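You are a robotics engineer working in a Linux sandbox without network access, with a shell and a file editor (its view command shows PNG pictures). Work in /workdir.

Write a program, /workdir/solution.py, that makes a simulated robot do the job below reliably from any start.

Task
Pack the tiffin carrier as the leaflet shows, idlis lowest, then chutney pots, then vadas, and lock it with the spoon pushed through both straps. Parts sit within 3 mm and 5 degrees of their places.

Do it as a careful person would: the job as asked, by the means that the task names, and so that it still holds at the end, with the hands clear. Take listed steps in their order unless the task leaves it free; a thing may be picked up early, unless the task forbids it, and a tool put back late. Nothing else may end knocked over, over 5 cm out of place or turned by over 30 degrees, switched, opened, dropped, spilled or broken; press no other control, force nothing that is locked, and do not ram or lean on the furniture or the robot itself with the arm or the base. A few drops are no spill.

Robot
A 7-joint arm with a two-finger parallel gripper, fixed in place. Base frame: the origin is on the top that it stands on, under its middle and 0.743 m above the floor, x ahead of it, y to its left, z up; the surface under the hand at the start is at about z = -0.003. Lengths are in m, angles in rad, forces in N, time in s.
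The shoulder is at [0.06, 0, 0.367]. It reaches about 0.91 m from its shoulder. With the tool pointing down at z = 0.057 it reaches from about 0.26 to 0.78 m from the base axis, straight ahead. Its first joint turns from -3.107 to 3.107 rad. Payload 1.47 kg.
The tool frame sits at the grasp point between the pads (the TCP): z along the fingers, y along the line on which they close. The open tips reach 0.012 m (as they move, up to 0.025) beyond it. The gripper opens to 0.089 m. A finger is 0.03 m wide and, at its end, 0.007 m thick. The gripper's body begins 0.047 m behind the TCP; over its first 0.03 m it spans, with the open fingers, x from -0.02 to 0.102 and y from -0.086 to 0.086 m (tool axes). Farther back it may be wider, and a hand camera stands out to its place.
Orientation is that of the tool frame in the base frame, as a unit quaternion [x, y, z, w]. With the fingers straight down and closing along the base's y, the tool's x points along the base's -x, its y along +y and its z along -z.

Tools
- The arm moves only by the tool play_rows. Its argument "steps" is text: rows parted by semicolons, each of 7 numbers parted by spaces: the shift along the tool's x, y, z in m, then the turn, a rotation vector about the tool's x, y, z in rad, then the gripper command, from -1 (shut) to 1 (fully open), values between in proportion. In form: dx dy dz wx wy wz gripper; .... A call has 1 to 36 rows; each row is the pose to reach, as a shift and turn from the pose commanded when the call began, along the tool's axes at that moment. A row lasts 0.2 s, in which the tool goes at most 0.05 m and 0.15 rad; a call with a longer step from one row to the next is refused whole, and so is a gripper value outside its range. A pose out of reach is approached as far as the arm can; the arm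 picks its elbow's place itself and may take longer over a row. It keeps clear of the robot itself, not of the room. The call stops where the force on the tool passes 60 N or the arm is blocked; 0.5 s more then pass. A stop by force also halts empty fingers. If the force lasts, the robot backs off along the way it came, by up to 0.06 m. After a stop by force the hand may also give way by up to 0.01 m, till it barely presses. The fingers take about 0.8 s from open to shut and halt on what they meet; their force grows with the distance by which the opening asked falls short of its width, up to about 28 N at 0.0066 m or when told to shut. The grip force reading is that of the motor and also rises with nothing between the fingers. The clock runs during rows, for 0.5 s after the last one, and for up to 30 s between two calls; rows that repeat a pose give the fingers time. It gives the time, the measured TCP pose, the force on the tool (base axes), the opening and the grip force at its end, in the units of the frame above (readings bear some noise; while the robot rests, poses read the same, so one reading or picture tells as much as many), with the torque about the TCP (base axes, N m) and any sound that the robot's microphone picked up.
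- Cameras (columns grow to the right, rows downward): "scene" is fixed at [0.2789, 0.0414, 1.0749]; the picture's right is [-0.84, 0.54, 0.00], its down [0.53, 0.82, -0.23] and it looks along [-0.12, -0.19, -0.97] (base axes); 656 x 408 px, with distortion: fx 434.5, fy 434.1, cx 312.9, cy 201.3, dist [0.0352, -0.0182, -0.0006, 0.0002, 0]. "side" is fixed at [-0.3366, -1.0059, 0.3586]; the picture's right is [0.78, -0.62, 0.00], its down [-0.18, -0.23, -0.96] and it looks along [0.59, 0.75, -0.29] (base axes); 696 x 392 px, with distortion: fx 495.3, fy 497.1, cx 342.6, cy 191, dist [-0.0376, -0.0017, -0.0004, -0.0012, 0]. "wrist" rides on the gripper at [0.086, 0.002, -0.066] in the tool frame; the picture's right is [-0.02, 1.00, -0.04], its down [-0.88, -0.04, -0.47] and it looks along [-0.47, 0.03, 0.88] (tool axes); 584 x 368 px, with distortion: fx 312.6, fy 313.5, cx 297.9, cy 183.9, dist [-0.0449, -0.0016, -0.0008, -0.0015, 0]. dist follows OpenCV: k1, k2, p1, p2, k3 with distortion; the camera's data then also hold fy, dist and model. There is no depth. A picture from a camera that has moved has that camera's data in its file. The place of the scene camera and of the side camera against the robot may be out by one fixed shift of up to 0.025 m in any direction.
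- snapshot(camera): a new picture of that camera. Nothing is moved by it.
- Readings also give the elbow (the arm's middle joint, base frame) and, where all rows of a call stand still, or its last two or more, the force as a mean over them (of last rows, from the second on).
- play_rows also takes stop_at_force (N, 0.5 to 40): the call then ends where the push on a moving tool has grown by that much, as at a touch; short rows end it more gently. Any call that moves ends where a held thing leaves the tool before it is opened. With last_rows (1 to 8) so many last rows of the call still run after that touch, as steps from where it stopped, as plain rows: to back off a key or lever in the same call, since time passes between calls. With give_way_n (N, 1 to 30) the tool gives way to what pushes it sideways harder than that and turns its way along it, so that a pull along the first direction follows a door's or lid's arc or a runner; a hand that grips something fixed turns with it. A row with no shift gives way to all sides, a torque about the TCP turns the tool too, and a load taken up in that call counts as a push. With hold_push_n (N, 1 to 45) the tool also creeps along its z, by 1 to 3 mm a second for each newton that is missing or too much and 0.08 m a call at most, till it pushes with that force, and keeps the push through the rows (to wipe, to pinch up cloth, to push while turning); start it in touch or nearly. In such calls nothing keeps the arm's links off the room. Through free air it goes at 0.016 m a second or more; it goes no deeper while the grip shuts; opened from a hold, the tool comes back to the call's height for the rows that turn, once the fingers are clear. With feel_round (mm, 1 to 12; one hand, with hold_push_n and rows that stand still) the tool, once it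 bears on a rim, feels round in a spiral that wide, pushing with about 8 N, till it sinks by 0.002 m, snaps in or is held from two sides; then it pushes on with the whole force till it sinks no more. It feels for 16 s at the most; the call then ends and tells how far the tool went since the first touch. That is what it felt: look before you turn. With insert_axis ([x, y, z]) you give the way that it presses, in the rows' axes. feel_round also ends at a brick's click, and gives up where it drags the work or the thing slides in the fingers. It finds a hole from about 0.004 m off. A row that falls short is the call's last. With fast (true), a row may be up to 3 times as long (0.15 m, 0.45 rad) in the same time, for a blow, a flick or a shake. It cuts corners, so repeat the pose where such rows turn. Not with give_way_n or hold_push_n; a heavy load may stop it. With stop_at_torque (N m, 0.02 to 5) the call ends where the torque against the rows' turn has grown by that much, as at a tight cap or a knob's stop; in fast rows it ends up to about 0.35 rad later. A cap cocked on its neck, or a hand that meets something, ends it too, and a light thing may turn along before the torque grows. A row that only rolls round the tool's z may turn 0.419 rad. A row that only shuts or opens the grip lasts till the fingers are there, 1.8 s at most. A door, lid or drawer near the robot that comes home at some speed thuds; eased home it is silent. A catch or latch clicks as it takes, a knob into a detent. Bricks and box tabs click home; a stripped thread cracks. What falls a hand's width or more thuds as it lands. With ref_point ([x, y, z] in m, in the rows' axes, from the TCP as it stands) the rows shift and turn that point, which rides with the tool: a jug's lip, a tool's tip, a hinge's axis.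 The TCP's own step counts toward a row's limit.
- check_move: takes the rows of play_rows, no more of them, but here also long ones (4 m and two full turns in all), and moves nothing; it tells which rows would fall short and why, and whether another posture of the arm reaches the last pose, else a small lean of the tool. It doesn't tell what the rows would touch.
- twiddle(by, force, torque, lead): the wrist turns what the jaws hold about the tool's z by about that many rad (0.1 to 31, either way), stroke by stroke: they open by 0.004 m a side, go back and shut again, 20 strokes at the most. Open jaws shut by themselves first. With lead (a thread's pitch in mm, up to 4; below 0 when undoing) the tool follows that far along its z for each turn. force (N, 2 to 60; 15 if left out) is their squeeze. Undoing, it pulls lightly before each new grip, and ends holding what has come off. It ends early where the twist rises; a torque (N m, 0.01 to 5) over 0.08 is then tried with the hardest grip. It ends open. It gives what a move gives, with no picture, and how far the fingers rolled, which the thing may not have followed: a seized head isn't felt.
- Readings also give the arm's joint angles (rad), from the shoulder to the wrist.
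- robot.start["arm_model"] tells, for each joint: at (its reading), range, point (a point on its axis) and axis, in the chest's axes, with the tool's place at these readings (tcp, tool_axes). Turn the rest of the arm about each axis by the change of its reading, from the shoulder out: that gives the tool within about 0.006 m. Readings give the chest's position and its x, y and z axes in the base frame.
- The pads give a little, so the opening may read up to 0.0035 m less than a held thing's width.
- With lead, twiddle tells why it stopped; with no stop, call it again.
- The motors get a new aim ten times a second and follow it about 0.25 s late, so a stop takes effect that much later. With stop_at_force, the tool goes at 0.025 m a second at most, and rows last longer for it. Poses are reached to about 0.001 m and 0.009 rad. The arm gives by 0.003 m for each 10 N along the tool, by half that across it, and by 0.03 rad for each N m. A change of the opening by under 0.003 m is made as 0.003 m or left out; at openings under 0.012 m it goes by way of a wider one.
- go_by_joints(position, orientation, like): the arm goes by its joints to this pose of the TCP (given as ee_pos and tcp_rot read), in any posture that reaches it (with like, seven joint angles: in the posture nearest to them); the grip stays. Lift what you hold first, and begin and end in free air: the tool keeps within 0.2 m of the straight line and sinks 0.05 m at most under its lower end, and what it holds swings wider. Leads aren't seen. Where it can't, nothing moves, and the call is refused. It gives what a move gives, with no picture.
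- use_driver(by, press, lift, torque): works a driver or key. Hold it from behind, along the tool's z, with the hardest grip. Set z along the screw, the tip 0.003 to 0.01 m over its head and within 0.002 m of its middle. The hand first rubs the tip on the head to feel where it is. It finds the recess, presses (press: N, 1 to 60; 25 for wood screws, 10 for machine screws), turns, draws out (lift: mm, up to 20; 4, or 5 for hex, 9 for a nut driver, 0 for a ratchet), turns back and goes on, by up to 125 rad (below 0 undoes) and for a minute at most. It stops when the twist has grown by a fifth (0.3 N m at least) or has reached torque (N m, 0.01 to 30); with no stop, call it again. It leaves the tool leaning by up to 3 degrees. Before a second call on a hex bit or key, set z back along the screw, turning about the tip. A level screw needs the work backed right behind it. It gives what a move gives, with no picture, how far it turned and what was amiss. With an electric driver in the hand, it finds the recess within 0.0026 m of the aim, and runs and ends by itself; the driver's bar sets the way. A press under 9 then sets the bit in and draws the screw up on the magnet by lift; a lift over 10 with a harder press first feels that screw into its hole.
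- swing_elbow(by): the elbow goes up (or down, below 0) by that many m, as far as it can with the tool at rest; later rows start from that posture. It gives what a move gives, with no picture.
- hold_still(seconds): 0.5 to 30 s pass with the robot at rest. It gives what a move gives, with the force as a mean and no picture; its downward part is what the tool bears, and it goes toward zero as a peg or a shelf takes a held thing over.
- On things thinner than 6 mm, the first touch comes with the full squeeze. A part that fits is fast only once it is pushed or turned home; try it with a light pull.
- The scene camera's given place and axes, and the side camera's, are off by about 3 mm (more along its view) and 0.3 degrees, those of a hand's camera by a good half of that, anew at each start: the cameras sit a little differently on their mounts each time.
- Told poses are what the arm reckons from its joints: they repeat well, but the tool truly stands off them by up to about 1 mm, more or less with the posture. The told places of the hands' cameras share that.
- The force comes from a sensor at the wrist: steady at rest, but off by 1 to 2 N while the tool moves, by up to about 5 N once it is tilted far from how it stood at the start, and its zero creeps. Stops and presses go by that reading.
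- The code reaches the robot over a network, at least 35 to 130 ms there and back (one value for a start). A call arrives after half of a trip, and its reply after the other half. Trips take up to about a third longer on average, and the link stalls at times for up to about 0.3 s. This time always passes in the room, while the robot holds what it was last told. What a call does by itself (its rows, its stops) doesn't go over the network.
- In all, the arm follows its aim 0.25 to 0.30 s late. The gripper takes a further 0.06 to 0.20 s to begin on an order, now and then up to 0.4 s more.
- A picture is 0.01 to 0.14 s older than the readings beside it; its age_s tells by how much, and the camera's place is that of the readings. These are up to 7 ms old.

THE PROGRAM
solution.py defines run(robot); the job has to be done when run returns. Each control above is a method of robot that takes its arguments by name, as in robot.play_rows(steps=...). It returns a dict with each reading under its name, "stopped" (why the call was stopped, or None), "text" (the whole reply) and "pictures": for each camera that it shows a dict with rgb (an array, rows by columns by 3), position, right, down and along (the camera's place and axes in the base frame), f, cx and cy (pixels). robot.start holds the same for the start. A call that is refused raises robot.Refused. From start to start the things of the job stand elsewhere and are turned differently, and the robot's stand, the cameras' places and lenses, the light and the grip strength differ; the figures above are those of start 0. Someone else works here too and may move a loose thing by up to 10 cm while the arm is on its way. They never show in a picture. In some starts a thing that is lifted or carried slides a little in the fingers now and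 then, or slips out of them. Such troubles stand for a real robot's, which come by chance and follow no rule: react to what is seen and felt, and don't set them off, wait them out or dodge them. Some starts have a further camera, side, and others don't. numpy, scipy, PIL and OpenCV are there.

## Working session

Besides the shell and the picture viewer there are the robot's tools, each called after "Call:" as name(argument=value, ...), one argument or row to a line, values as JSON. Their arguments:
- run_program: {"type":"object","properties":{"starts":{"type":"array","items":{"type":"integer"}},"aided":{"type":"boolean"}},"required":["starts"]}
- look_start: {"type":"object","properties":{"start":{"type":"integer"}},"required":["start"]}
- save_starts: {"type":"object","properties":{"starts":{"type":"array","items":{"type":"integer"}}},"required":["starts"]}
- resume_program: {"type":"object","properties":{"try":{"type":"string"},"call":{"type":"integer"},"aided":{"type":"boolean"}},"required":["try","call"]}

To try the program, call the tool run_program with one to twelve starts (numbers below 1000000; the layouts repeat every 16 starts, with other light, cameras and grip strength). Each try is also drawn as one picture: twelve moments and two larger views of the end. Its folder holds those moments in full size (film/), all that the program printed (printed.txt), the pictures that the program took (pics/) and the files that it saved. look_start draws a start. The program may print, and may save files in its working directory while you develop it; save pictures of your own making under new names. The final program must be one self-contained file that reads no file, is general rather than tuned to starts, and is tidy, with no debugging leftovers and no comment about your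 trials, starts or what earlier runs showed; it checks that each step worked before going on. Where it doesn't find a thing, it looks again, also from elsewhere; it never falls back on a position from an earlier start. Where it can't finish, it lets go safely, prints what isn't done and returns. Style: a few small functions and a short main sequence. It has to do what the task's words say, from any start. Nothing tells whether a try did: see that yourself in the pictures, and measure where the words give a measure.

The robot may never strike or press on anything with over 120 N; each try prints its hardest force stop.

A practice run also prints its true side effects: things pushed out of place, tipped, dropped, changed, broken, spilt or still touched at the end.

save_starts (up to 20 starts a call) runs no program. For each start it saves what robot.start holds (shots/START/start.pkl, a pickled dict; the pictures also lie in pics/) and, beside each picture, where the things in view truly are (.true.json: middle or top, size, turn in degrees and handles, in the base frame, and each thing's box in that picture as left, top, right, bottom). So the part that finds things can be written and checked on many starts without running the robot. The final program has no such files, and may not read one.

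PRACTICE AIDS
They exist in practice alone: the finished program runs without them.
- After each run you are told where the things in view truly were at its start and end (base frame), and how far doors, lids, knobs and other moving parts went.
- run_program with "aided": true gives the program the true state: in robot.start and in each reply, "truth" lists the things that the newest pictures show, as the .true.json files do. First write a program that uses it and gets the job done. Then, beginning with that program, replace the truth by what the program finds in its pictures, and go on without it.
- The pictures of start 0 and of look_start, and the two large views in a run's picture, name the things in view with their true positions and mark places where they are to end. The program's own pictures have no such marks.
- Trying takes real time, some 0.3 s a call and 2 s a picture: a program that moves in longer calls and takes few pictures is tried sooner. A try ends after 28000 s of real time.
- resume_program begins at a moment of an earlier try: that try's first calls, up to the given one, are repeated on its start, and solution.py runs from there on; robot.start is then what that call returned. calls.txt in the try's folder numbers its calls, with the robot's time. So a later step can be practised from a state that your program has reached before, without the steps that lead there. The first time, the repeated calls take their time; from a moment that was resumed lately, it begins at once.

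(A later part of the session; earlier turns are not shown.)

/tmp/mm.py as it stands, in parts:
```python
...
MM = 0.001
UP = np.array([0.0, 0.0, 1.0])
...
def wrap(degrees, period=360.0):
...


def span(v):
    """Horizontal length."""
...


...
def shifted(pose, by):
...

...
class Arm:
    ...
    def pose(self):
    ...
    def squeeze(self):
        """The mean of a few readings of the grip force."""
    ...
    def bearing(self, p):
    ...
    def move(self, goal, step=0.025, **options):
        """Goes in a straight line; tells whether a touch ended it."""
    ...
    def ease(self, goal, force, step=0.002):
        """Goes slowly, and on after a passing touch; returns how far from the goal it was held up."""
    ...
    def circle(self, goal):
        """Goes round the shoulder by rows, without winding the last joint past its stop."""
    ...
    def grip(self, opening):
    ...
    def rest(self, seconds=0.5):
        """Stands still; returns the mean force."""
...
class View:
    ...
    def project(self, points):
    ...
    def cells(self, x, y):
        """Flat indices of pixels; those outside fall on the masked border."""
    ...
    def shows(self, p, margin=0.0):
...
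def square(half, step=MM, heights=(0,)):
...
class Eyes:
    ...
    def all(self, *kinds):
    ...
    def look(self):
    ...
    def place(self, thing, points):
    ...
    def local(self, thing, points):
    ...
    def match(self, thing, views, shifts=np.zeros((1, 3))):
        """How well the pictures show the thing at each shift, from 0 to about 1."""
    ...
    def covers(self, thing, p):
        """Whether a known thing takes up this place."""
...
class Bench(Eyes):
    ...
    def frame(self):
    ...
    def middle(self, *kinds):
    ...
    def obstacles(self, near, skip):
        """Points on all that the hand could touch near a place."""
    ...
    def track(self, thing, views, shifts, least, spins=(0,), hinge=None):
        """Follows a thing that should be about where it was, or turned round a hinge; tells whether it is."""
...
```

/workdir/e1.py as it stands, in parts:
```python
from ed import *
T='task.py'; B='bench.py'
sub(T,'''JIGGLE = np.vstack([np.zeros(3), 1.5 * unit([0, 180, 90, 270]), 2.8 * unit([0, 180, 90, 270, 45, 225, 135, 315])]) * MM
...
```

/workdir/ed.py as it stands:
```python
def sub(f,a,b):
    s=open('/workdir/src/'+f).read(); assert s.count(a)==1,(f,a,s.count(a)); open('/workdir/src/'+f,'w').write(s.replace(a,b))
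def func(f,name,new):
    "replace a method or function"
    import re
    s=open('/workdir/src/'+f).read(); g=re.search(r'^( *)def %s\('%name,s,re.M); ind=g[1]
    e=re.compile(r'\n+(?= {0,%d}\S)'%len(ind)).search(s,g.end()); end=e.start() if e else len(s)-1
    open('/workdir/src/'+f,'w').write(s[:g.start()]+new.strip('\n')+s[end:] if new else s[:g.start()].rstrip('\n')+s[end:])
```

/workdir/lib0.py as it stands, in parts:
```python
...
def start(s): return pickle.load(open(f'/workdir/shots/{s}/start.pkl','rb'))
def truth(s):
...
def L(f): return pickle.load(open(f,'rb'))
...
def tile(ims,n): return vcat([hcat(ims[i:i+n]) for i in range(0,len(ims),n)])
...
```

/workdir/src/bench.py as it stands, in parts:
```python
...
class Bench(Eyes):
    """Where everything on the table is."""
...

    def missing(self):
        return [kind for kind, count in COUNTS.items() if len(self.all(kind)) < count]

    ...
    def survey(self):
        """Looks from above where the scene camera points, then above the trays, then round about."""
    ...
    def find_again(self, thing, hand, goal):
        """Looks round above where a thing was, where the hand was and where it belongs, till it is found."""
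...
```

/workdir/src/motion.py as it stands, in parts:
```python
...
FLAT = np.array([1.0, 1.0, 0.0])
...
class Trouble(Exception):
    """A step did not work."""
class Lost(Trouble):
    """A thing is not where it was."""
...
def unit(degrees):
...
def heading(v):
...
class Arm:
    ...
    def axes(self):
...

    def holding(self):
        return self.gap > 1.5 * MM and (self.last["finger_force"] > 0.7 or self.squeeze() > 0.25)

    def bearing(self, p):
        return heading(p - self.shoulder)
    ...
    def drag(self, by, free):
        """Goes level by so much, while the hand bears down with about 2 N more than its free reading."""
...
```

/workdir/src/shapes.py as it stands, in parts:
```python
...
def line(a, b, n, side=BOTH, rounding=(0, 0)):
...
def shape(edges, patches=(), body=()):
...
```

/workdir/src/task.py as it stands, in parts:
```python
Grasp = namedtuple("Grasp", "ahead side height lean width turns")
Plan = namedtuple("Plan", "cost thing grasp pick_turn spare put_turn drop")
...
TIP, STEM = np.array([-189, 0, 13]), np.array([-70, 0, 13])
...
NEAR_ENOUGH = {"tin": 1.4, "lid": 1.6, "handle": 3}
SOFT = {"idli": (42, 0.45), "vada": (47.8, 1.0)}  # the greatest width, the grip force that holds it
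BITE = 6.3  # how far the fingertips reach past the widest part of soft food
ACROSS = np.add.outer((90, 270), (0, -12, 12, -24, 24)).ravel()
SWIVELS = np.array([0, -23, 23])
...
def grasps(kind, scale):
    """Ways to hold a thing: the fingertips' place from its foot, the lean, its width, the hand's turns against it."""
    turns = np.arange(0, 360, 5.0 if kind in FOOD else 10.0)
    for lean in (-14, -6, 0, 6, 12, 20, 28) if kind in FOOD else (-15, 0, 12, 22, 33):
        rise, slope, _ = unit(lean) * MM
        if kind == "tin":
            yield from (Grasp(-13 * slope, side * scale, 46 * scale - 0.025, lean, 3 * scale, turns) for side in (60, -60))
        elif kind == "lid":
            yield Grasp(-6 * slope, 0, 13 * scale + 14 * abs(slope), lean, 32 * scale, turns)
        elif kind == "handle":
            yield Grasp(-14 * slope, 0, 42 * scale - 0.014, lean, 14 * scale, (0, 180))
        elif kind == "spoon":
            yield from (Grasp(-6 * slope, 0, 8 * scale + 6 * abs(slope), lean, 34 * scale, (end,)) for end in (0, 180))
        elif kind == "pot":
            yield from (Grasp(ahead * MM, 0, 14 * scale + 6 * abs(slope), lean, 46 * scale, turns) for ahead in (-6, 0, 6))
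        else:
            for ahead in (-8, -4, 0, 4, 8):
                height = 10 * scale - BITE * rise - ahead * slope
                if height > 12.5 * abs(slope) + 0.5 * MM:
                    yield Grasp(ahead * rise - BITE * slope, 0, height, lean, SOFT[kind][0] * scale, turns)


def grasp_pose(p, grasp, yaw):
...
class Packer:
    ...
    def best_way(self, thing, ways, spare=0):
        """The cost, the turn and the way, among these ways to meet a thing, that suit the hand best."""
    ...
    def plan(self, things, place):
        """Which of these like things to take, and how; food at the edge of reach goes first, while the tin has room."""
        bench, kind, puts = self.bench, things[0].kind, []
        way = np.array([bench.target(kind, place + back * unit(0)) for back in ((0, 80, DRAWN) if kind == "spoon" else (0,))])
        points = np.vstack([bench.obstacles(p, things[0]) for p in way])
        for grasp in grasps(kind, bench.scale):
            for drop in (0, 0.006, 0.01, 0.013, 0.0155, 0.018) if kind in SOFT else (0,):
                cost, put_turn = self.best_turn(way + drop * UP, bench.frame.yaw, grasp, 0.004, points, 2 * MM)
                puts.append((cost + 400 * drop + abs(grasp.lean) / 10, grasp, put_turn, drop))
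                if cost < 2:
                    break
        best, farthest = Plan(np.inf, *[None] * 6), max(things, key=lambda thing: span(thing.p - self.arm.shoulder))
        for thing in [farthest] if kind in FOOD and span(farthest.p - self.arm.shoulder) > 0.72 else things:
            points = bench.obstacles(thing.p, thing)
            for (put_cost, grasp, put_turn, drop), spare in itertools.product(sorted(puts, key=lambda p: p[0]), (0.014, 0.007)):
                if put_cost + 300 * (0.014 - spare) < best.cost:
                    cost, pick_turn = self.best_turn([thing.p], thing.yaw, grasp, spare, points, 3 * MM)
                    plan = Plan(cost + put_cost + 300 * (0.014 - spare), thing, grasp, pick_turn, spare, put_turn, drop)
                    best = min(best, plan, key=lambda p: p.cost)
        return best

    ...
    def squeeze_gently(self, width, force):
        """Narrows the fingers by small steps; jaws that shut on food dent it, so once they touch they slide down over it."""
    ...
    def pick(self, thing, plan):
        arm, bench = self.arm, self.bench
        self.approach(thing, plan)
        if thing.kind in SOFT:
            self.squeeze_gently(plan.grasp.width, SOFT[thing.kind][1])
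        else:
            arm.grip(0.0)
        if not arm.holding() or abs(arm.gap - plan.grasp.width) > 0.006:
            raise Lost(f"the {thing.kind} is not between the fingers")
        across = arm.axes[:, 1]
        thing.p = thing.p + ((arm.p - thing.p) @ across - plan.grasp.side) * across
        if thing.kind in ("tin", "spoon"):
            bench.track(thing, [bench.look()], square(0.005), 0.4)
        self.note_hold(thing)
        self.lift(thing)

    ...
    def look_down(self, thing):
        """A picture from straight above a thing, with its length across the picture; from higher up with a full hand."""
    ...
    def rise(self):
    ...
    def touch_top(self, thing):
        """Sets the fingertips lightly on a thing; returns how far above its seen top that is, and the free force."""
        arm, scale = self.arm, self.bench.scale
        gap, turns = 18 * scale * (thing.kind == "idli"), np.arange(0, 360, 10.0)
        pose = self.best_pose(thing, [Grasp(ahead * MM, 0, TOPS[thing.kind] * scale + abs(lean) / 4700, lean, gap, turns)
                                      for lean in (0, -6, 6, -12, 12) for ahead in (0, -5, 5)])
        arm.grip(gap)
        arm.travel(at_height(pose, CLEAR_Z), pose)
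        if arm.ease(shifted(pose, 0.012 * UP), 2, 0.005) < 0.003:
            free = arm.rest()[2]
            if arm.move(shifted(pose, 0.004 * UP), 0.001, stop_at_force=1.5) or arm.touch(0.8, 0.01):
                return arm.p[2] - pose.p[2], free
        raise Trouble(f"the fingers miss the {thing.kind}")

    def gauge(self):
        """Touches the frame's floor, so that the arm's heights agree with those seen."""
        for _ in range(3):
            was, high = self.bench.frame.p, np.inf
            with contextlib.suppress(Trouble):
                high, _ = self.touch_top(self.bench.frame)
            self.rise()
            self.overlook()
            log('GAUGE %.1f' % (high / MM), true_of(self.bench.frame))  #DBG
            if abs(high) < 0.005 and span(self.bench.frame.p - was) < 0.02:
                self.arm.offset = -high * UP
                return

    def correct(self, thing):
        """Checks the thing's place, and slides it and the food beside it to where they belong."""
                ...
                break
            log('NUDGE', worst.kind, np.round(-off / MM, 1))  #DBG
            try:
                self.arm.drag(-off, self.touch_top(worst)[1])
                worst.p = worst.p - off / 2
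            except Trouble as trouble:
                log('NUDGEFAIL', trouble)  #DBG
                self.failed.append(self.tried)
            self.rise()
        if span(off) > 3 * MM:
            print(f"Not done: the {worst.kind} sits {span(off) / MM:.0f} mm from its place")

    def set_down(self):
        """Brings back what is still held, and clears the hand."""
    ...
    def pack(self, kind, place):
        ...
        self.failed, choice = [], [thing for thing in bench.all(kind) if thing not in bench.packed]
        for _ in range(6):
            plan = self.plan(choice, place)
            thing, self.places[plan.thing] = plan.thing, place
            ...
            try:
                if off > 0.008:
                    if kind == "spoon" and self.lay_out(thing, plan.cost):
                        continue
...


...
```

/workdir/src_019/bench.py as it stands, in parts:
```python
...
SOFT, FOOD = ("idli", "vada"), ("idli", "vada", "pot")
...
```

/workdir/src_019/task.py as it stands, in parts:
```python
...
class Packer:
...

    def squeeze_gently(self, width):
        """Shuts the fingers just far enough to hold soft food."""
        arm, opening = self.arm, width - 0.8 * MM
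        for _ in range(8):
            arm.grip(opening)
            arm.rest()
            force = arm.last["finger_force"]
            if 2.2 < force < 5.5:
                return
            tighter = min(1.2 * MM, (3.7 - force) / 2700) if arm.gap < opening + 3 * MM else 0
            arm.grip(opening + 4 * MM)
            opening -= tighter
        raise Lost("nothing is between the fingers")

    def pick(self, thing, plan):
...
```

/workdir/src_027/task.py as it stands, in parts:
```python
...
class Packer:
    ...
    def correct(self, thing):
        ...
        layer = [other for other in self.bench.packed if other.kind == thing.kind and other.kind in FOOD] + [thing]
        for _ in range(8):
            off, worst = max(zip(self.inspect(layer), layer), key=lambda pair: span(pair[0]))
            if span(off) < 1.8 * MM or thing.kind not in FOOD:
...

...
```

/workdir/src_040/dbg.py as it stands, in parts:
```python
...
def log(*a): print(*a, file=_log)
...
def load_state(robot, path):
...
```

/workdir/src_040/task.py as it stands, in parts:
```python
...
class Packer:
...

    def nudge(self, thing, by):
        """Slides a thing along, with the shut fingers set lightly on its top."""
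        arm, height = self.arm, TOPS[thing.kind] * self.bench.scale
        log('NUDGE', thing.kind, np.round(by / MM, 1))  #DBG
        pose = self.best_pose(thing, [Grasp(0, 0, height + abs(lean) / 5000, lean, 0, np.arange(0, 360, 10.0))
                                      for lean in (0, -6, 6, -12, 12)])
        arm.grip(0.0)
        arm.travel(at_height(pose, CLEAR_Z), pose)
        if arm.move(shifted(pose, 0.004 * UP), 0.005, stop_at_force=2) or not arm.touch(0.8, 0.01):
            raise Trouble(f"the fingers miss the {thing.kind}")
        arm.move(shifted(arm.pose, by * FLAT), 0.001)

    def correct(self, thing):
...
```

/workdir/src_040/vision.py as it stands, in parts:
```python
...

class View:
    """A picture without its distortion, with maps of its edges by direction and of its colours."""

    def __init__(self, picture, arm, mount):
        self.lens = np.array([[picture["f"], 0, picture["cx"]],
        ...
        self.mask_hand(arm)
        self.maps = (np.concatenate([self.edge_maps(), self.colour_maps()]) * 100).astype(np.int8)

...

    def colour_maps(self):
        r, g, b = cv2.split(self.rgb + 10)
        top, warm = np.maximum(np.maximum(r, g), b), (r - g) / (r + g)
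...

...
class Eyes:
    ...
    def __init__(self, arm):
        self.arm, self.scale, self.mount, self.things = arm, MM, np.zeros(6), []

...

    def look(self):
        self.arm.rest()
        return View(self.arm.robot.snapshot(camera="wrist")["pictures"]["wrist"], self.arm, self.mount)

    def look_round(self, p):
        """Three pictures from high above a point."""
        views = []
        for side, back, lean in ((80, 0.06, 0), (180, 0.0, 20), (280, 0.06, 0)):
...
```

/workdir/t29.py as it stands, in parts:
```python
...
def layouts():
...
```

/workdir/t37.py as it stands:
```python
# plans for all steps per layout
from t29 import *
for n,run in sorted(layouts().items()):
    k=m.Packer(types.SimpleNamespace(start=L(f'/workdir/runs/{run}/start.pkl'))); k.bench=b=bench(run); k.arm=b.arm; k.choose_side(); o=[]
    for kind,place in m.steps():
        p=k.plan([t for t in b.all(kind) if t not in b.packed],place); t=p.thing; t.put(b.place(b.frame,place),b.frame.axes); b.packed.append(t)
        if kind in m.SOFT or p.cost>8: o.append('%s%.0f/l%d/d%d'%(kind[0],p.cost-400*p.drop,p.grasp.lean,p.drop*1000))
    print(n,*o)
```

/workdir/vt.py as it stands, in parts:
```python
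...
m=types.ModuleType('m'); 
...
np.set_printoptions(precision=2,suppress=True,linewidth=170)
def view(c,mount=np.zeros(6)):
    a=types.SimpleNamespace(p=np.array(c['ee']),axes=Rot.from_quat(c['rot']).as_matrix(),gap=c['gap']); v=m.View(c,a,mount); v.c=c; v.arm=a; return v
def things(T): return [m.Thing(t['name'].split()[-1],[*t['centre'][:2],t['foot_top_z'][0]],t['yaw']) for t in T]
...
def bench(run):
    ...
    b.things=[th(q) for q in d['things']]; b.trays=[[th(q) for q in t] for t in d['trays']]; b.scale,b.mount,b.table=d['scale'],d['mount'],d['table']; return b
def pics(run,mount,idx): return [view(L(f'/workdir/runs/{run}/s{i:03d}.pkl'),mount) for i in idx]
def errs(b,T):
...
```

```bash
cat /tmp/bash_jobs.1000/287567e58e6f/stdout /tmp/bash_jobs.1000/287567e58e6f/stderr
```

```text
0 i1/l6/d0 i2/l12/d0 i1/l-6/d16 i1/l0/d16 v0/l0/d0 v1/l0/d0 v0/l0/d0 s23/l0/d0
0 i1/l6/d0 i3/l6/d0 i2/l-14/d13 i0/l0/d15 v0/l0/d0 v0/l0/d0 v1/l0/d0 s23/l0/d0
1 i1/l6/d0 i3/l6/d13 i8/l6/d16 i20/l-14/d16 v1/l6/d0 v1/l6/d0 v22/l20/d16 s12/l-15/d0
1 i2/l6/d0 i4/l6/d15 i14/l6/d18 i51/l6/d18 v0/l0/d0 v1/l6/d0 v42/l6/d18 s12/l-15/d0
2 i4/l28/d0 i3/l12/d0 i1/l-6/d16 i1/l6/d16 v1/l6/d0 v1/l6/d0 v0/l0/d0 s24/l0/d0
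2 i33/l28/d6 i2/l6/d6 i2/l-14/d13 i0/l0/d15 v0/l0/d0 v0/l0/d0 v1/l6/d0 s24/l0/d0
3 i10/l0/d6 i9/l-14/d0 i5/l28/d6 i10/l0/d16 p8/l0/d0 p10/l-14/d0 v8/l0/d0 v6/l20/d0 v7/l20/d16 s53/l-15/d0
3 i11/l0/d6 i12/l-14/d0 i10/l-14/d18 i11/l0/d15 p8/l0/d0 p10/l-14/d0 v4/l-6/d6 v6/l-14/d0 v7/l20/d6 s53/l-15/d0
9 i1/l6/d0 i2/l6/d13 i2/l6/d16 i4/l6/d16 v1/l6/d0 v2/l0/d0 v1/l-6/d10 s51/l12/d0
9 i1/l6/d0 i1/l6/d18 i4/l6/d18 i6/l6/d18 v0/l0/d0 v0/l0/d0 v2/l0/d0 s51/l12/d0
10 i2/l-14/d0 i1/l6/d13 i7/l6/d16 i9/l28/d16 v2/l-14/d0 v1/l6/d0 v3/l0/d0 s16/l0/d0
10 i7/l-6/d0 i1/l6/d15 i11/l0/d13 i20/l0/d13 v18/l20/d18 v0/l0/d0 v0/l0/d0 s16/l0/d0
13 i1/l6/d0 i3/l12/d6 i1/l12/d16 i1/l12/d16 v1/l6/d0 v1/l6/d0 v2/l0/d0
13 i1/l6/d0 i1/l6/d15 i3/l0/d15 i3/l6/d18 v0/l0/d0 v0/l0/d0 v0/l0/d0
0 i2/l-14/d13 i0/l0/d15 v1/l0/d0 s23/l0/d0	1 i14/l6/d18 i51/l6/d18 v42/l6/d18 s12/l-15/d0
2 i2/l-14/d13 i0/l0/d15 v1/l6/d0 s24/l0/d0	3 i10/l-14/d18 i11/l0/d15 v4/l-6/d6 v6/l-14/d0
4 i2/l0/d15 i2/l0/d15 v0/l0/d0 s18/l0/d0	5 i11/l-14/d18 i13/l0/d15 p11/l-14/d0 v5/l-6/d6
6 i4/l6/d18 i5/l0/d15 v4/l6/d0 	7 i5/l0/d15 i7/l-6/d18 v30/l12/d6 s17/l0/d0
8 i4/l6/d18 i6/l6/d18 v4/l0/d0 	9 i4/l6/d18 i6/l6/d18 v2/l0/d0 s51/l12/d0
10 i11/l0/d13 i20/l0/d13 v0/l0/d0 s16/l0/d0	11 i1/l0/d15 i2/l0/d15 v0/l0/d0 s23/l0/d0
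12 i4/l0/d15 i8/l0/d15 v0/l0/d0 s16/l0/d0	13 i3/l0/d15 i3/l6/d18 v0/l0/d0 
14 i6/l0/d13 i8/l-6/d18 v0/l0/d0 s27/l12/d0	15 i4/l6/d18 i4/l6/d18 v0/l0/d0 v2/l0/d0
```

```bash
cd /workdir && cat > e2.py <<'E'
from ed import *
sub('task.py','for ahead in (-8, -4, 0, 4, 8):','for ahead in (-10, -5, 0, 5, 10):')
sub('task.py','(0.014, 0.007)):','SPARES):')
sub('task.py','ACROSS =','SPARES = (0.014, 0.007, 0.0035)\nACROSS =')
sub('task.py','cost + 400 * drop + abs(grasp.lean) / 10,','cost + 400 * drop + abs(grasp.lean) / 10 + (100 * grasp.ahead) ** 2,')
E
python3 e2.py; sed -i 's/^for n,run in sorted(layouts().items()):/for n,run in [(n,layouts()[n]) for n in map(int,sys.argv[1:])]:/; s|/d%d.%(kind\[0\],p.cost-400\*p.drop,p.grasp.lean,p.drop\*1000|/d%d/a%d/s%d'"'"'%(kind[0],p.cost-400*p.drop,p.grasp.lean,p.drop*1000,p.grasp.ahead*1000,p.spare*1000|' t37.py; (OMP_NUM_THREADS=1 python3 t37.py 1 2 > /tmp/o1 & OMP_NUM_THREADS=1 python3 t37.py 7 10; wait; cat /tmp/o1)
cat > src/exp.py <<'E'


def run(robot):
    k = load_state(robot, '041_start16/state830.pkl'); arm, b = k.arm, k.bench; arm.rest(); yaw = arm.pose.yaw
    t = min(b.all('vada'), key=lambda t: span(t.p - arm.p)); arm.opening = arm.gap
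    for force in (0.4, 1.0):
      for a in (0, 10):
        o = []
        for dy in (0, -8, -16, -24, -32):
            g = Grasp(-a * MM, 0, 10 * b.scale - .0057, 0, 47.8 * b.scale, None); pose = grasp_pose(t.p, g, yaw + dy)
            arm.grip(.060); arm.move(shifted(arm.pose, .03 * UP), .01); arm.move(shifted(pose, .03 * UP), .01)
            b.track(t, [b.look()], square(.008), .7); pose = grasp_pose(t.p, g, yaw + dy); arm.ease(pose, 3, .003)
            n = SPY.k; k.squeeze_gently(g.width, force); n = SPY.k - n
            f = arm.squeeze(); arm.move(shifted(pose, .2 * UP)); arm.move(shifted(pose, .05 * UP)); h = arm.squeeze(); b.look()
            q = min([q for q in SPY.truth if 'vada' in q['name']], key=lambda q: span(q['centre'] - t.p)); arm.ease(pose, 3, .005)
            o.append('n%d g%.1f %.1f>%.1f z%.0f t%d' % (n, arm.gap / MM, f, h, q['centre'][2] / MM - 62, q['tilt']))
        print(force, a, *o, sep='; ')
E
ls runs/041_start16/state8*; ./mk task.py exp.py dbg.py
```

```text
7 i1/l0/d0/a10/s14 i1/l0/d15/a10/s14 i2/l0/d15/a10/s14 i7/l0/d15/a10/s14 v1/l6/d0/a4/s14 v1/l6/d0/a4/s14 v15/l12/d10/a-11/s3 s17/l0/d0/a0/s14
10 i5/l-6/d0/a-9/s14 i1/l0/d15/a10/s14 i8/l0/d15/a10/s14 i8/l0/d15/a10/s3 v17/l20/d18/a-11/s14 v1/l6/d0/a4/s14 v1/l0/d6/a5/s14 s16/l0/d0/a0/s14
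1 i2/l0/d0/a10/s14 i3/l6/d18/a9/s14 i8/l0/d15/a10/s7 i45/l0/d18/a10/s3 v1/l0/d0/a10/s14 v1/l6/d0/a4/s14 v25/l-14/d10/a11/s3 s11/l-15/d0/a1/s3
2 i32/l12/d0/a3/s7 i3/l6/d0/a4/s14 i2/l-14/d13/a1/s14 i2/l12/d13/a-1/s14 v1/l6/d0/a4/s14 v1/l6/d0/a4/s14 v0/l0/d0/a-5/s14 s24/l0/d0/a0/s14
runs/041_start16/state828.pkl
```

```bash
cd /workdir && sed -i 's/state830/state828/' src/exp.py && ./mk task.py exp.py dbg.py; cat > t38.py <<'E'
from t29 import *
ims=[]
for run in ('041_start17','041_start26','037_start7',layouts()[2]):
    b=bench(run); o=[]
    for t in b.all('idli','vada','pot'):
        d=sorted(-b.local(r,t.p)[0] for r in b.trays[0])
        if 0<d[0]<36: o.append('%s%s %.0f %.0f'%(t.kind[0],np.round(t.p[:2]*1000),*d[:2]))
    print(run,o)
    if len(ims)<2:
        v=pics(run,b.mount,[3])[0]; P=v.project(b.obstacles(b.middle('pot'),b.frame)); c=v.project(b.middle('pot','vada','idli')).astype(int); x0,y0=max(c[0]-140,0),max(c[1]-140,0)
        im=cv2.resize(v.rgb[y0:y0+280,x0:x0+280,::-1].astype(np.uint8),None,fx=2.5,fy=2.5,interpolation=cv2.INTER_CUBIC)
        for r in b.trays[0]:
          for x in (0,-6):
            for p in v.project(b.place(r,m.line((x,-120,13),(x,120,13),16)[:,:3])): cv2.circle(im,tuple(((p-[x0,y0]+.5)*2.5).astype(int).tolist()),1,(0,0,255),-1)
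        ims.append(cv2.copyMakeBorder(im,0,700-im.shape[0],0,700-im.shape[1],0))
cv2.imwrite('/tmp/a.png',np.hstack(ims))
E
python3 t38.py
```

```text
041_start17 ['p[328. -95.] 31 123', 'v[434.  86.] 27 30', 'i[ 414. -111.] 24 29', 'i[423. -34.] 28 106']
041_start26 ['p[ 352. -618.] 25 94', 'v[ 506. -477.] 35 96', 'v[ 498. -611.] 24 51', 'i[ 502. -408.] 24 36', 'i[ 380. -415.] 24 134']
037_start7 ['v[ 114. -372.] 28 36', 'i[ 301. -220.] 34 121', 'i[ 188. -374.] 30 105']
019_start2 ['i[ 465. -364.] 30 56', 'i[ 582. -537.] 25 42']
```

Call:
resume_program(
  try="041_start16",
  call=841,
  aided=true,
)

```text
start 16: the program ran to its end; ended at 2509 s after 1111 calls; force stops 0; side effects: tiffin vada0 is still touched; picture: runs/045_start16/film.png
truly, at the start (base frame, m): tiffin frame middle [0.207, -0.243, 0.09], turned 92.0 degrees; tiffin tin middle [0.211, -0.036, 0.025], turned 81.0 degrees; tiffin tin middle [0.359, -0.068, 0.025], turned 123.0 degrees; tiffin tin middle [0.236, 0.112, 0.025], turned 77.0 degrees; tiffin lid middle [0.391, 0.086, 0.016], turned -177.0 degrees; idli middle [0.349, -0.362, 0.007], turned 166.0 degrees; idli middle [0.176, -0.411, 0.012], turned -160.0 degrees; idli middle [0.126, -0.527, 0.012], turned -76.0 degrees; idli middle [0.274, -0.607, 0.012], turned -150.0 degrees; chutney pot middle [0.299, -0.531, 0.017], turned -64.0 degrees; chutney pot middle [0.236, -0.675, 0.017], turned -174.0 degrees; chutney pot middle [0.17, -0.63, 0.017], turned -138.0 degrees; vada middle [0.242, -0.453, 0.012], turned 174.0 degrees; vada middle [0.215, -0.548, 0.012], turned 16.0 degrees; vada middle [0.104, -0.608, 0.012], turned 32.0 degrees; tiffin handle middle [0.084, -0.494, 0.027], turned 67.0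 degrees
truly, at the end (base frame, m): tiffin frame middle [0.207, -0.243, 0.09], turned 91.0 degrees; tiffin tin middle [0.208, -0.244, 0.111], turned 81.0 degrees; tiffin tin middle [0.207, -0.243, 0.025], turned 75.0 degrees; tiffin tin middle [0.208, -0.244, 0.068], turned -93.0 degrees; tiffin lid middle [0.391, 0.086, 0.016], turned -177.0 degrees; idli middle [0.233, -0.268, 0.018], turned 157.0 degrees; idli middle [0.184, -0.271, 0.018], turned -174.0 degrees; idli middle [0.184, -0.219, 0.018], turned -36.0 degrees; idli middle [0.233, -0.22, 0.018], turned -38.0 degrees; chutney pot middle [0.223, -0.213, 0.066], turned 78.0 degrees; chutney pot middle [0.225, -0.27, 0.066], turned -173.0 degrees; chutney pot middle [0.174, -0.245, 0.066], turned -60.0 degrees; vada middle [0.246, -0.456, 0.014], turned 168.0 degrees; vada middle [0.216, -0.551, 0.012], turned 15.0 degrees; vada middle [0.225, -0.272, 0.104], turned 54.0 degrees; tiffin handle middle [0.085, -0.496, 0.027], turned 67.0 degrees
0.4; 0; n11 g50.4 1.0>1.1 z-1 t0; n14 g50.8 0.7>0.8 z-7 t1; n5 g50.8 0.8>0.6 z-1 t0; n23 g49.2 1.0>1.2 z-1 t1; n23 g49.6 0.9>0.8 z0 t0
0.4; 10; n19 g50.4 0.9>0.8 z0 t0; n14 g50.8 0.6>0.6 z1 t22; n5 g51.2 1.1>0.5 z0 t0; n23 g49.2 0.8>0.4 z-1 t0; n23 g49.6 0.6>0.7 z0 t0
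1.0; 0; n32 g49.2 1.3>1.6 z-1 t0; n35 g49.2 1.4>1.4 z-11 t0; n47 g48.8 2.4>2.8 z-11 t0; n80 g46.8 1.1>0.7 z-9 t9; n25 g49.6 1.4>1.1 z0 t0
1.0; 10; n79 g46.4 1.2>1.2 z-12 t0; n67 g47.2 1.1>1.3 z-11 t0; n59 g47.6 1.9>1.2 z-12 t0; n68 g48.4 2.7>3.2 z-12 t1; n69 g46.0 2.9>3.1 z2 t12
```

View /tmp/a.png

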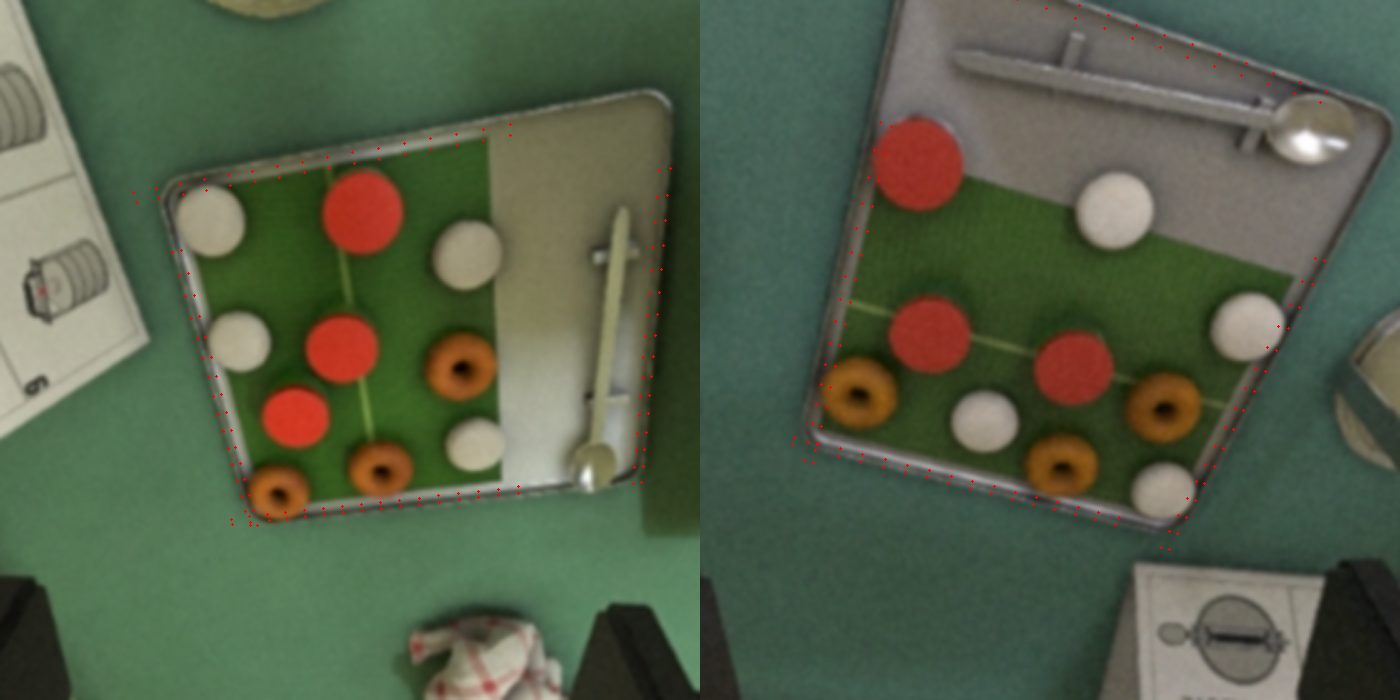

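```bash
cd /workdir; grep -E "squeeze|snap" runs/045_start16/log.txt | sed -E 's/.*snap.*/|/; s/ *squeeze //; s/ /:/' | tr '\n' ' ' | sed 's/| | /\n/g' | head -14
```

```text
| -0.3:0.03 -0.8:0.90 
-0.3:0.25 -0.8:1.15 
-0.3:0.47 
-0.3:0.10 -0.8:0.03 -1.3:0.05 -1.8:0.95 
-0.3:0.05 -0.8:0.05 -1.3:0.08 -1.8:1.00 
-0.3:0.33 -0.8:0.00 -1.3:0.95 
-0.3:0.35 -0.8:0.57 
-0.3:0.93 
-0.3:0.00 -0.8:0.08 -1.3:0.08 -1.8:0.72 
-0.3:0.12 -0.8:0.05 -1.3:0.08 -1.8:0.55 
-0.3:0.05 -0.8:0.03 -1.3:0.98 -1.8:0.10 -2.3:1.32 
-0.3:0.05 -0.8:0.65 -1.3:0.30 -1.8:0.05 -2.3:1.50 
-0.3:0.82 -0.8:0.90 -1.3:0.15 -1.8:0.65 -2.3:0.30 -2.8:2.38 
-0.3:0.05 -0.8:0.10 -1.3:0.65 -1.8:0.88 -2.3:0.93 -2.8:0.20 -3.3:0.90 -3.8:0.55 -4.3:0.23 -4.8:1.15 
```

```bash
cd /workdir && cat > e2.py <<'E'
from ed import *
func('task.py','squeeze_gently','''
    def squeeze_gently(self, width):
        """Shuts the fingers just far enough to hold soft food; small changes go by way of a wider opening."""
        arm, opening = self.arm, width - 0.3 * MM
        while opening > width - 5 * MM:
            arm.grip(opening)
            felt = arm.squeeze()
            log('   squeeze %.1f %.2f' % ((opening - width) / MM, felt))  #DBG
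            if felt > 0.4:
                return
            arm.grip(opening + 4 * MM)
            opening -= (0.25 if felt > 0.16 else 0.5) * MM
        raise Lost("nothing is between the fingers")
''')
sub('task.py',', SOFT[thing.kind][1])',')')
sub('task.py','SOFT[kind][0]','SOFT[kind]')
sub('task.py','SOFT = {"idli": (42, 0.45), "vada": (47.8, 1.0)}  # the greatest width, the grip force that holds it','SOFT = {"idli": 42, "vada": 47.8}  # greatest widths')
sub('task.py','(100 * grasp.ahead) ** 2','(150 * grasp.ahead * (kind in SOFT)) ** 2')
func('motion.py','holding','''
    def holding(self):
        return self.gap > 1.5 * MM and (self.last["finger_force"] > 0.7 or any(self.squeeze() > 0.2 for _ in range(3)))
''')
func('task.py','lay_out','''
    def saving(self, plan, place, by):
        """How much easier the plan's thing is to take once it is shifted."""
        thing, was = plan.thing, plan.thing.p
        thing.p = was + by
        cost, thing.p = self.plan([thing], place).cost, was
        log('SAVING %.1f %.1f' % (plan.cost, cost))  #DBG
        return plan.cost - cost

    def slide_out(self, plan, place):
        """Slides food out of the tray's corner, if the fingers lack room there; tells whether it did."""
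        by = 0.01 * unit(heading(self.bench.tray_middle() - plan.thing.p))
        if plan.cost < 8 or self.saving(plan, place, by) < 8:
            return False
        self.nudge(plan.thing, by)
        self.bench.track(plan.thing, [self.look_down(plan.thing)], square(0.012), 0.8)
        return True

    def lay_out(self, plan, place):
        """Takes the spoon by its stem to the middle of the tray, if its bowl is much handier there; tells whether it did."""
        bench, spoon, was = self.bench, plan.thing, plan.thing.p
        ways = [Grasp(STEM[0] * bench.scale * unit(end)[0], 0, (4 + abs(lean) / 5) * MM, lean, 9 * bench.scale, (end,))
                for lean in (0, -15, 12, 22, 33) for end in (0, 180)]
        cost, end, grasp = self.best_way(spoon, ways, SPARES[0])
        by = (bench.tray_middle() - bench.place(spoon, STEM)) * FLAT - 3 * MM * UP
        if self.saving(plan, place, by) < cost + 28:
            return False
        self.pick(spoon, Plan(cost, spoon, grasp, end, SPARES[0], end, 0))
        self.origin = grasp_pose(was + by, grasp, self.origin.yaw)
        self.set_down()
        bench.find_again(spoon, was, was + by)
        return True
''')
sub('task.py','''                    if kind == "spoon" and self.lay_out(thing, plan.cost):''','''                    if kind in FOOD and self.slide_out(plan, place) or kind == "spoon" and self.lay_out(plan, place):''')
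sub('task.py','''        for _ in range(6):
            plan''','''        for _ in range(8):
            plan''')
sub('task.py','''            log('NUDGE', worst.kind, np.round(-off / MM, 1))  #DBG
            try:
                self.arm.drag(-off, self.touch_top(worst)[1])
                worst.p = worst.p - off / 2
            except Trouble as trouble:
                log('NUDGEFAIL', trouble)  #DBG
                self.failed.append(self.tried)
            self.rise()
''','''            self.nudge(worst, -off * FLAT)
''')
sub('task.py','''    def gauge(self):''','''    def nudge(self, thing, by):
        """Slides a thing along by its top."""
        log('NUDGE', thing.kind, np.round(by / MM, 1))  #DBG
        try:
            self.arm.drag(by, self.touch_top(thing)[1])
            thing.p = thing.p + by / 2
        except Trouble as trouble:
            log('NUDGEFAIL', trouble)  #DBG
            self.failed.append(self.tried)
        self.rise()

    def gauge(self):''')
sub('task.py','for lean in (0, -6, 6, -12, 12) for ahead','for lean in (0, -6, 6, -12, 12, 20) for ahead')
sub('bench.py','''    def missing(self):''','''    def tray_middle(self):
        return sum(rim.axes[:, 0] * (rim.axes[:, 0] @ rim.p) for rim in self.trays[0]) / 2

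    def missing(self):''')
E
python3 e2.py && ./mk task.py dbg.py; grep -h NUDGEFAIL runs/041*/log.txt | sort | uniq -c; cat > t39.py <<'E'
from vt import *
run='041_start18'; st=L(f'/workdir/runs/{run}/start.pkl'); b=m.Bench(m.Arm(types.SimpleNamespace(start=st))); b.arm.grip=lambda o:None
k=[0]; V=[]
def lr(p):
    if k[0]>=9: raise m.Trouble()
    k[0]+=3; V.extend(pics(run,b.mount,range(k[0]-3,k[0]))); return V[-3:]
b.look_round=lr
try: b.survey()
except m.Trouble: pass
print(b.all('idli','leaflet','spoon'))
for t in things(st['truth']):
    if t.kind=='idli': print(t,b.match(t,V),[o.kind for o in b.things if b.covers(o,t.p)])
cv2.imwrite('/tmp/a.png',tile([V[i].rgb[...,::-1].astype(np.uint8) for i in (0,1,2,4)],2))
E
python3 t39.py
```

```text
      1 NUDGEFAIL the fingers miss the idli
[leaflet[ 745.1 -358.    -1. ] y105.0 t0.0 s0.51, spoon[ 340.6 -638.9    3. ] y-65.2 t0.0 s0.47, idli[ 522.4 -438.1    3. ] y0.0 t0.0 s0.81, idli[ 530.7 -503.5    3. ] y0.0 t0.0 s0.81, idli[ 582.8 -538.1    3. ] y-0.0 t0.0 s0.75]
idli[ 466. -363.    4.] y-125.0 t0.0 s0.00 [0.64] ['leaflet']
idli[ 522. -436.    4.] y-130.0 t0.0 s0.00 [0.6] ['idli']
idli[ 531. -502.    4.] y-10.0 t0.0 s0.00 [0.66] ['idli']
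idli[ 583. -536.    4.] y-160.0 t0.0 s0.00 [0.54] ['idli']
```

View /tmp/a.png

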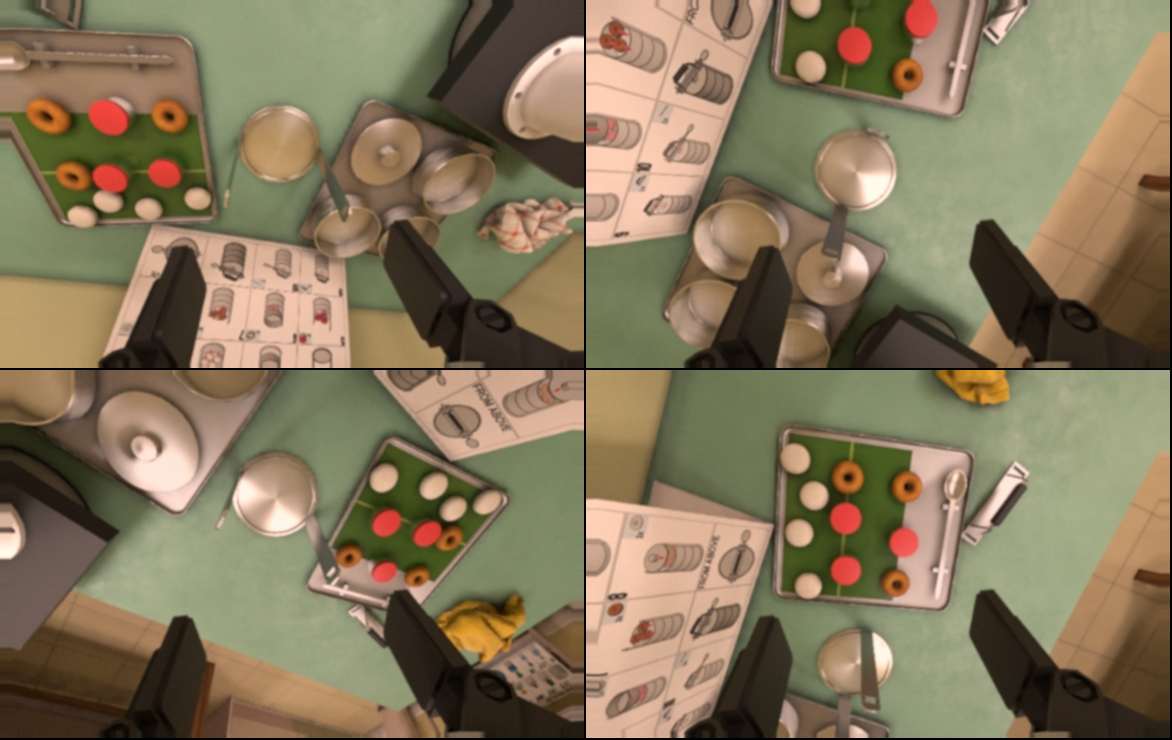

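```bash
cd /workdir && cat > t40.py <<'E'
from vt import *
def surveys():
    R={}
    for d in sorted(glob.glob('runs/0[1-9]*')):
        if os.path.exists(d+'/s008.pkl') and 'arm_model' in L(d+'/start.pkl') and L(d+'/start.pkl').get('time_s')==0 and d[5:8]>='019': R[int(d.split('start')[1])]=d[5:]
    return R
if __name__=='__main__':
  for n,run in sorted(surveys().items()):
    st=L(f'runs/{run}/start.pkl'); T=things(st.get('truth') or truth(n)); V=pics(run,np.zeros(6),range(3)); ch=lambda c:np.round(np.log((c[...,[0,2]]+10)/(c[...,[1]]+10))*100)
    I=[v.rgb.reshape(-1,3)[v.cells(*v.project(t.p+[0,0,.018]))] for v in V for t in T if t.kind=='idli' and v.shows(t.p) and v.clear.take(v.cells(*v.project(t.p)))]
    C=np.vstack([ch(v.rgb[::4,::4]).reshape(-1,2) for v in V]); A=np.vstack([v.rgb[::4,::4].reshape(-1,3) for v in V]); br=A.sum(1)
    print(n,'idli',np.median(ch(np.array(I)),0) if I else '-','bright',np.median(C[(br>np.percentile(br,88))&(A.max(1)<250)],0),'p25',np.percentile(C[:,0],25),'table',np.median(C[C[:,0]<np.percentile(C[:,0],40)],0))
E
python3 t40.py | sed -E 's/\.0?//g; s/ +/ /g; s/\[ /[/g' | paste - -
```

```text
0 idli [10 -12] bright [9 -9] p25 -14 table [-14 -19]	1 idli [95 -26 ] bright [8 -10] p25 -25 table [-26 -30]
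2 idli [5 -3] bright [3 0] p25 -23 table [-24 -13]	3 idli [11 -16] bright [10 -7] p25 -15 table [-16 -16]
4 idli [0 -11] bright [-1 -13] p25 -25 table [-26 -21]	6 idli [16 -115] bright [14 -6] p25 -7 table [-7 -16]
7 idli [7 1] bright [6 5] p25 -21 table [-21 2]	8 idli [2 -21] bright [1 -15] p25 -26 table [-27 -21]
9 idli [11 -7] bright [8 -2] p25 -15 table [-16 -10]	10 idli [4 -4] bright [4 -3] p25 -21 table [-22 -13]
11 idli [3 -1] bright [1 3] p25 -19 table [-20 1]	12 idli [5 -23] bright [5 -20] p25 -16 table [-17 -29]
13 idli [11 -4] bright [10 -1] p25 -22 table [-23 -23]	14 idli [1 -16] bright [0 -13] p25 -29 table [-30 -36]
15 idli [8 -12] bright [7 -8] p25 -23 table [-24 -18]	16 idli [9 -12] bright [8 -8] p25 -21 table [-22 -25]
17 idli [4 -17] bright [0 -9] p25 -31 table [-31 -27]	18 idli [205 -19 ] bright [19 -14] p25 -5 table [-6 -25]
19 idli [3 -31] bright [1 -17] p25 -25 table [-27 -33]	20 idli [10 -15] bright [7 -13] p25 -14 table [-15 -25]
24 idli [11 -105] bright [11 -6] p25 -14 table [-14 -12]	25 idli [-1 -19] bright [0 -11] p25 -27 table [-28 -22]
26 idli [5 -6] bright [3 -5] p25 -28 table [-29 -12]	28 idli [2 -11] bright [-1 -9] p25 -32 table [-33 -18]
31 idli [7 -10] bright [4 -7] p25 -18 table [-18 -16]	37 idli [-3 -14] bright [-2 -10] p25 -24 table [-26 -19]
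53 idli [10 -2] bright [9 2] p25 -21 table [-23 -10]	
```

```bash
cd /workdir && cat > e2.py <<'E'
from ed import *
sub('vision.py','def __init__(self, picture, arm, mount):','def __init__(self, picture, arm, mount, gains):')
sub('vision.py','self.colour_maps()]','self.colour_maps(gains)]')
sub('vision.py','''    def colour_maps(self):
        r, g, b = cv2.split(self.rgb + 10)''','''    def colour_maps(self, gains):
        r, g, b = cv2.split((self.rgb + 10) * np.float32(gains))''')
sub('vision.py','self.arm, self.scale, self.mount, self.things = arm, MM, np.zeros(6), []','self.arm, self.scale, self.mount, self.gains, self.things = arm, MM, np.zeros(6), None, []')
func('vision.py','look','''
    def look(self):
        self.arm.rest()
        picture = self.arm.robot.snapshot(camera="wrist")["pictures"]["wrist"]
        self.gains = self.gains or balance(picture["rgb"])
        return View(picture, self.arm, self.mount, self.gains)
''')
sub('vision.py','''class View:''','''def balance(rgb):
    """Gains that undo the light's colour cast, from a picture that mostly shows the green table."""
    red, green, _ = cv2.split(cv2.blur(np.float32(rgb) + 10, (5, 5)))
    return np.clip(0.79 / np.percentile(red / green, 22), 0.75, 1.2), 1, 1


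class View:''')
E
python3 e2.py; python3 - <<'E'
s=open('/workdir/vt.py').read()
s=s.replace("def view(c,mount=np.zeros(6)):","def view(c,mount=np.zeros(6),gains=(1,1,1)):").replace("m.View(c,a,mount)","m.View(c,a,mount,gains)")
s=s.replace("s{i:03d}.pkl'),mount) for i in idx]","s{i:03d}.pkl'),mount,m.balance(L(f'/workdir/runs/{run}/s000.pkl')['rgb'])) for i in idx]")
open('/workdir/vt.py','w').write(s)
E
cat > t41.py <<'E'
# survey replay on all starts (does not overwrite bench.pkl)
from t40 import *
for n,run in sorted(surveys().items())[int(sys.argv[1])::2]:
    st=L(f'/workdir/runs/{run}/start.pkl'); b=m.Bench(m.Arm(types.SimpleNamespace(start=st))); b.arm.grip=lambda o:None; k=[0]
    def lr(p):
        if k[0]>=9: raise m.Trouble()
        k[0]+=3; return pics(run,b.mount,range(k[0]-3,k[0]))
    b.look_round=lr
    try: b.survey()
    except m.Trouble: print(n,'MISSING',b.missing()); continue
    l=b.all('leaflet')[0]; TT=things(st.get('truth') or truth(n))
    e=max(min(m.span(t.p-q.p) for q in TT if q.kind==t.kind) for t in b.all(*m.ROUND,'frame','handle'))*1000
    print(n,'g%.2f e%.1f'%(m.balance(L(f'runs/{run}/s000.pkl')['rgb'])[0],e),*['%s%.0f'%(k[0],100*min(t.score for t in b.all(k))) for k in m.COUNTS],'L%.0f y%.0f'%(100*l.score,m.wrap(l.yaw-b.arm.bearing(b.frame.p))),'(%.0f %.0f)'%tuple(((b.frame.p-l.p)@l.axes*1000)[:2]),'rim%.0f'%(100*min(r.score for r in b.trays[0])),flush=True)
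E
export OMP_NUM_THREADS=1 OPENBLAS_NUM_THREADS=1; (nohup python3 t41.py 0 > /tmp/s0.txt 2>&1 &) ; (nohup python3 t41.py 1 > /tmp/s1.txt 2>&1 &); grep -E "^STATE" runs/041_start25/log.txt | tail -6 | tr '\n' ' '
```

```text
STATE 788 STATE 839 STATE 889 STATE 929 STATE 960 STATE 991 
```

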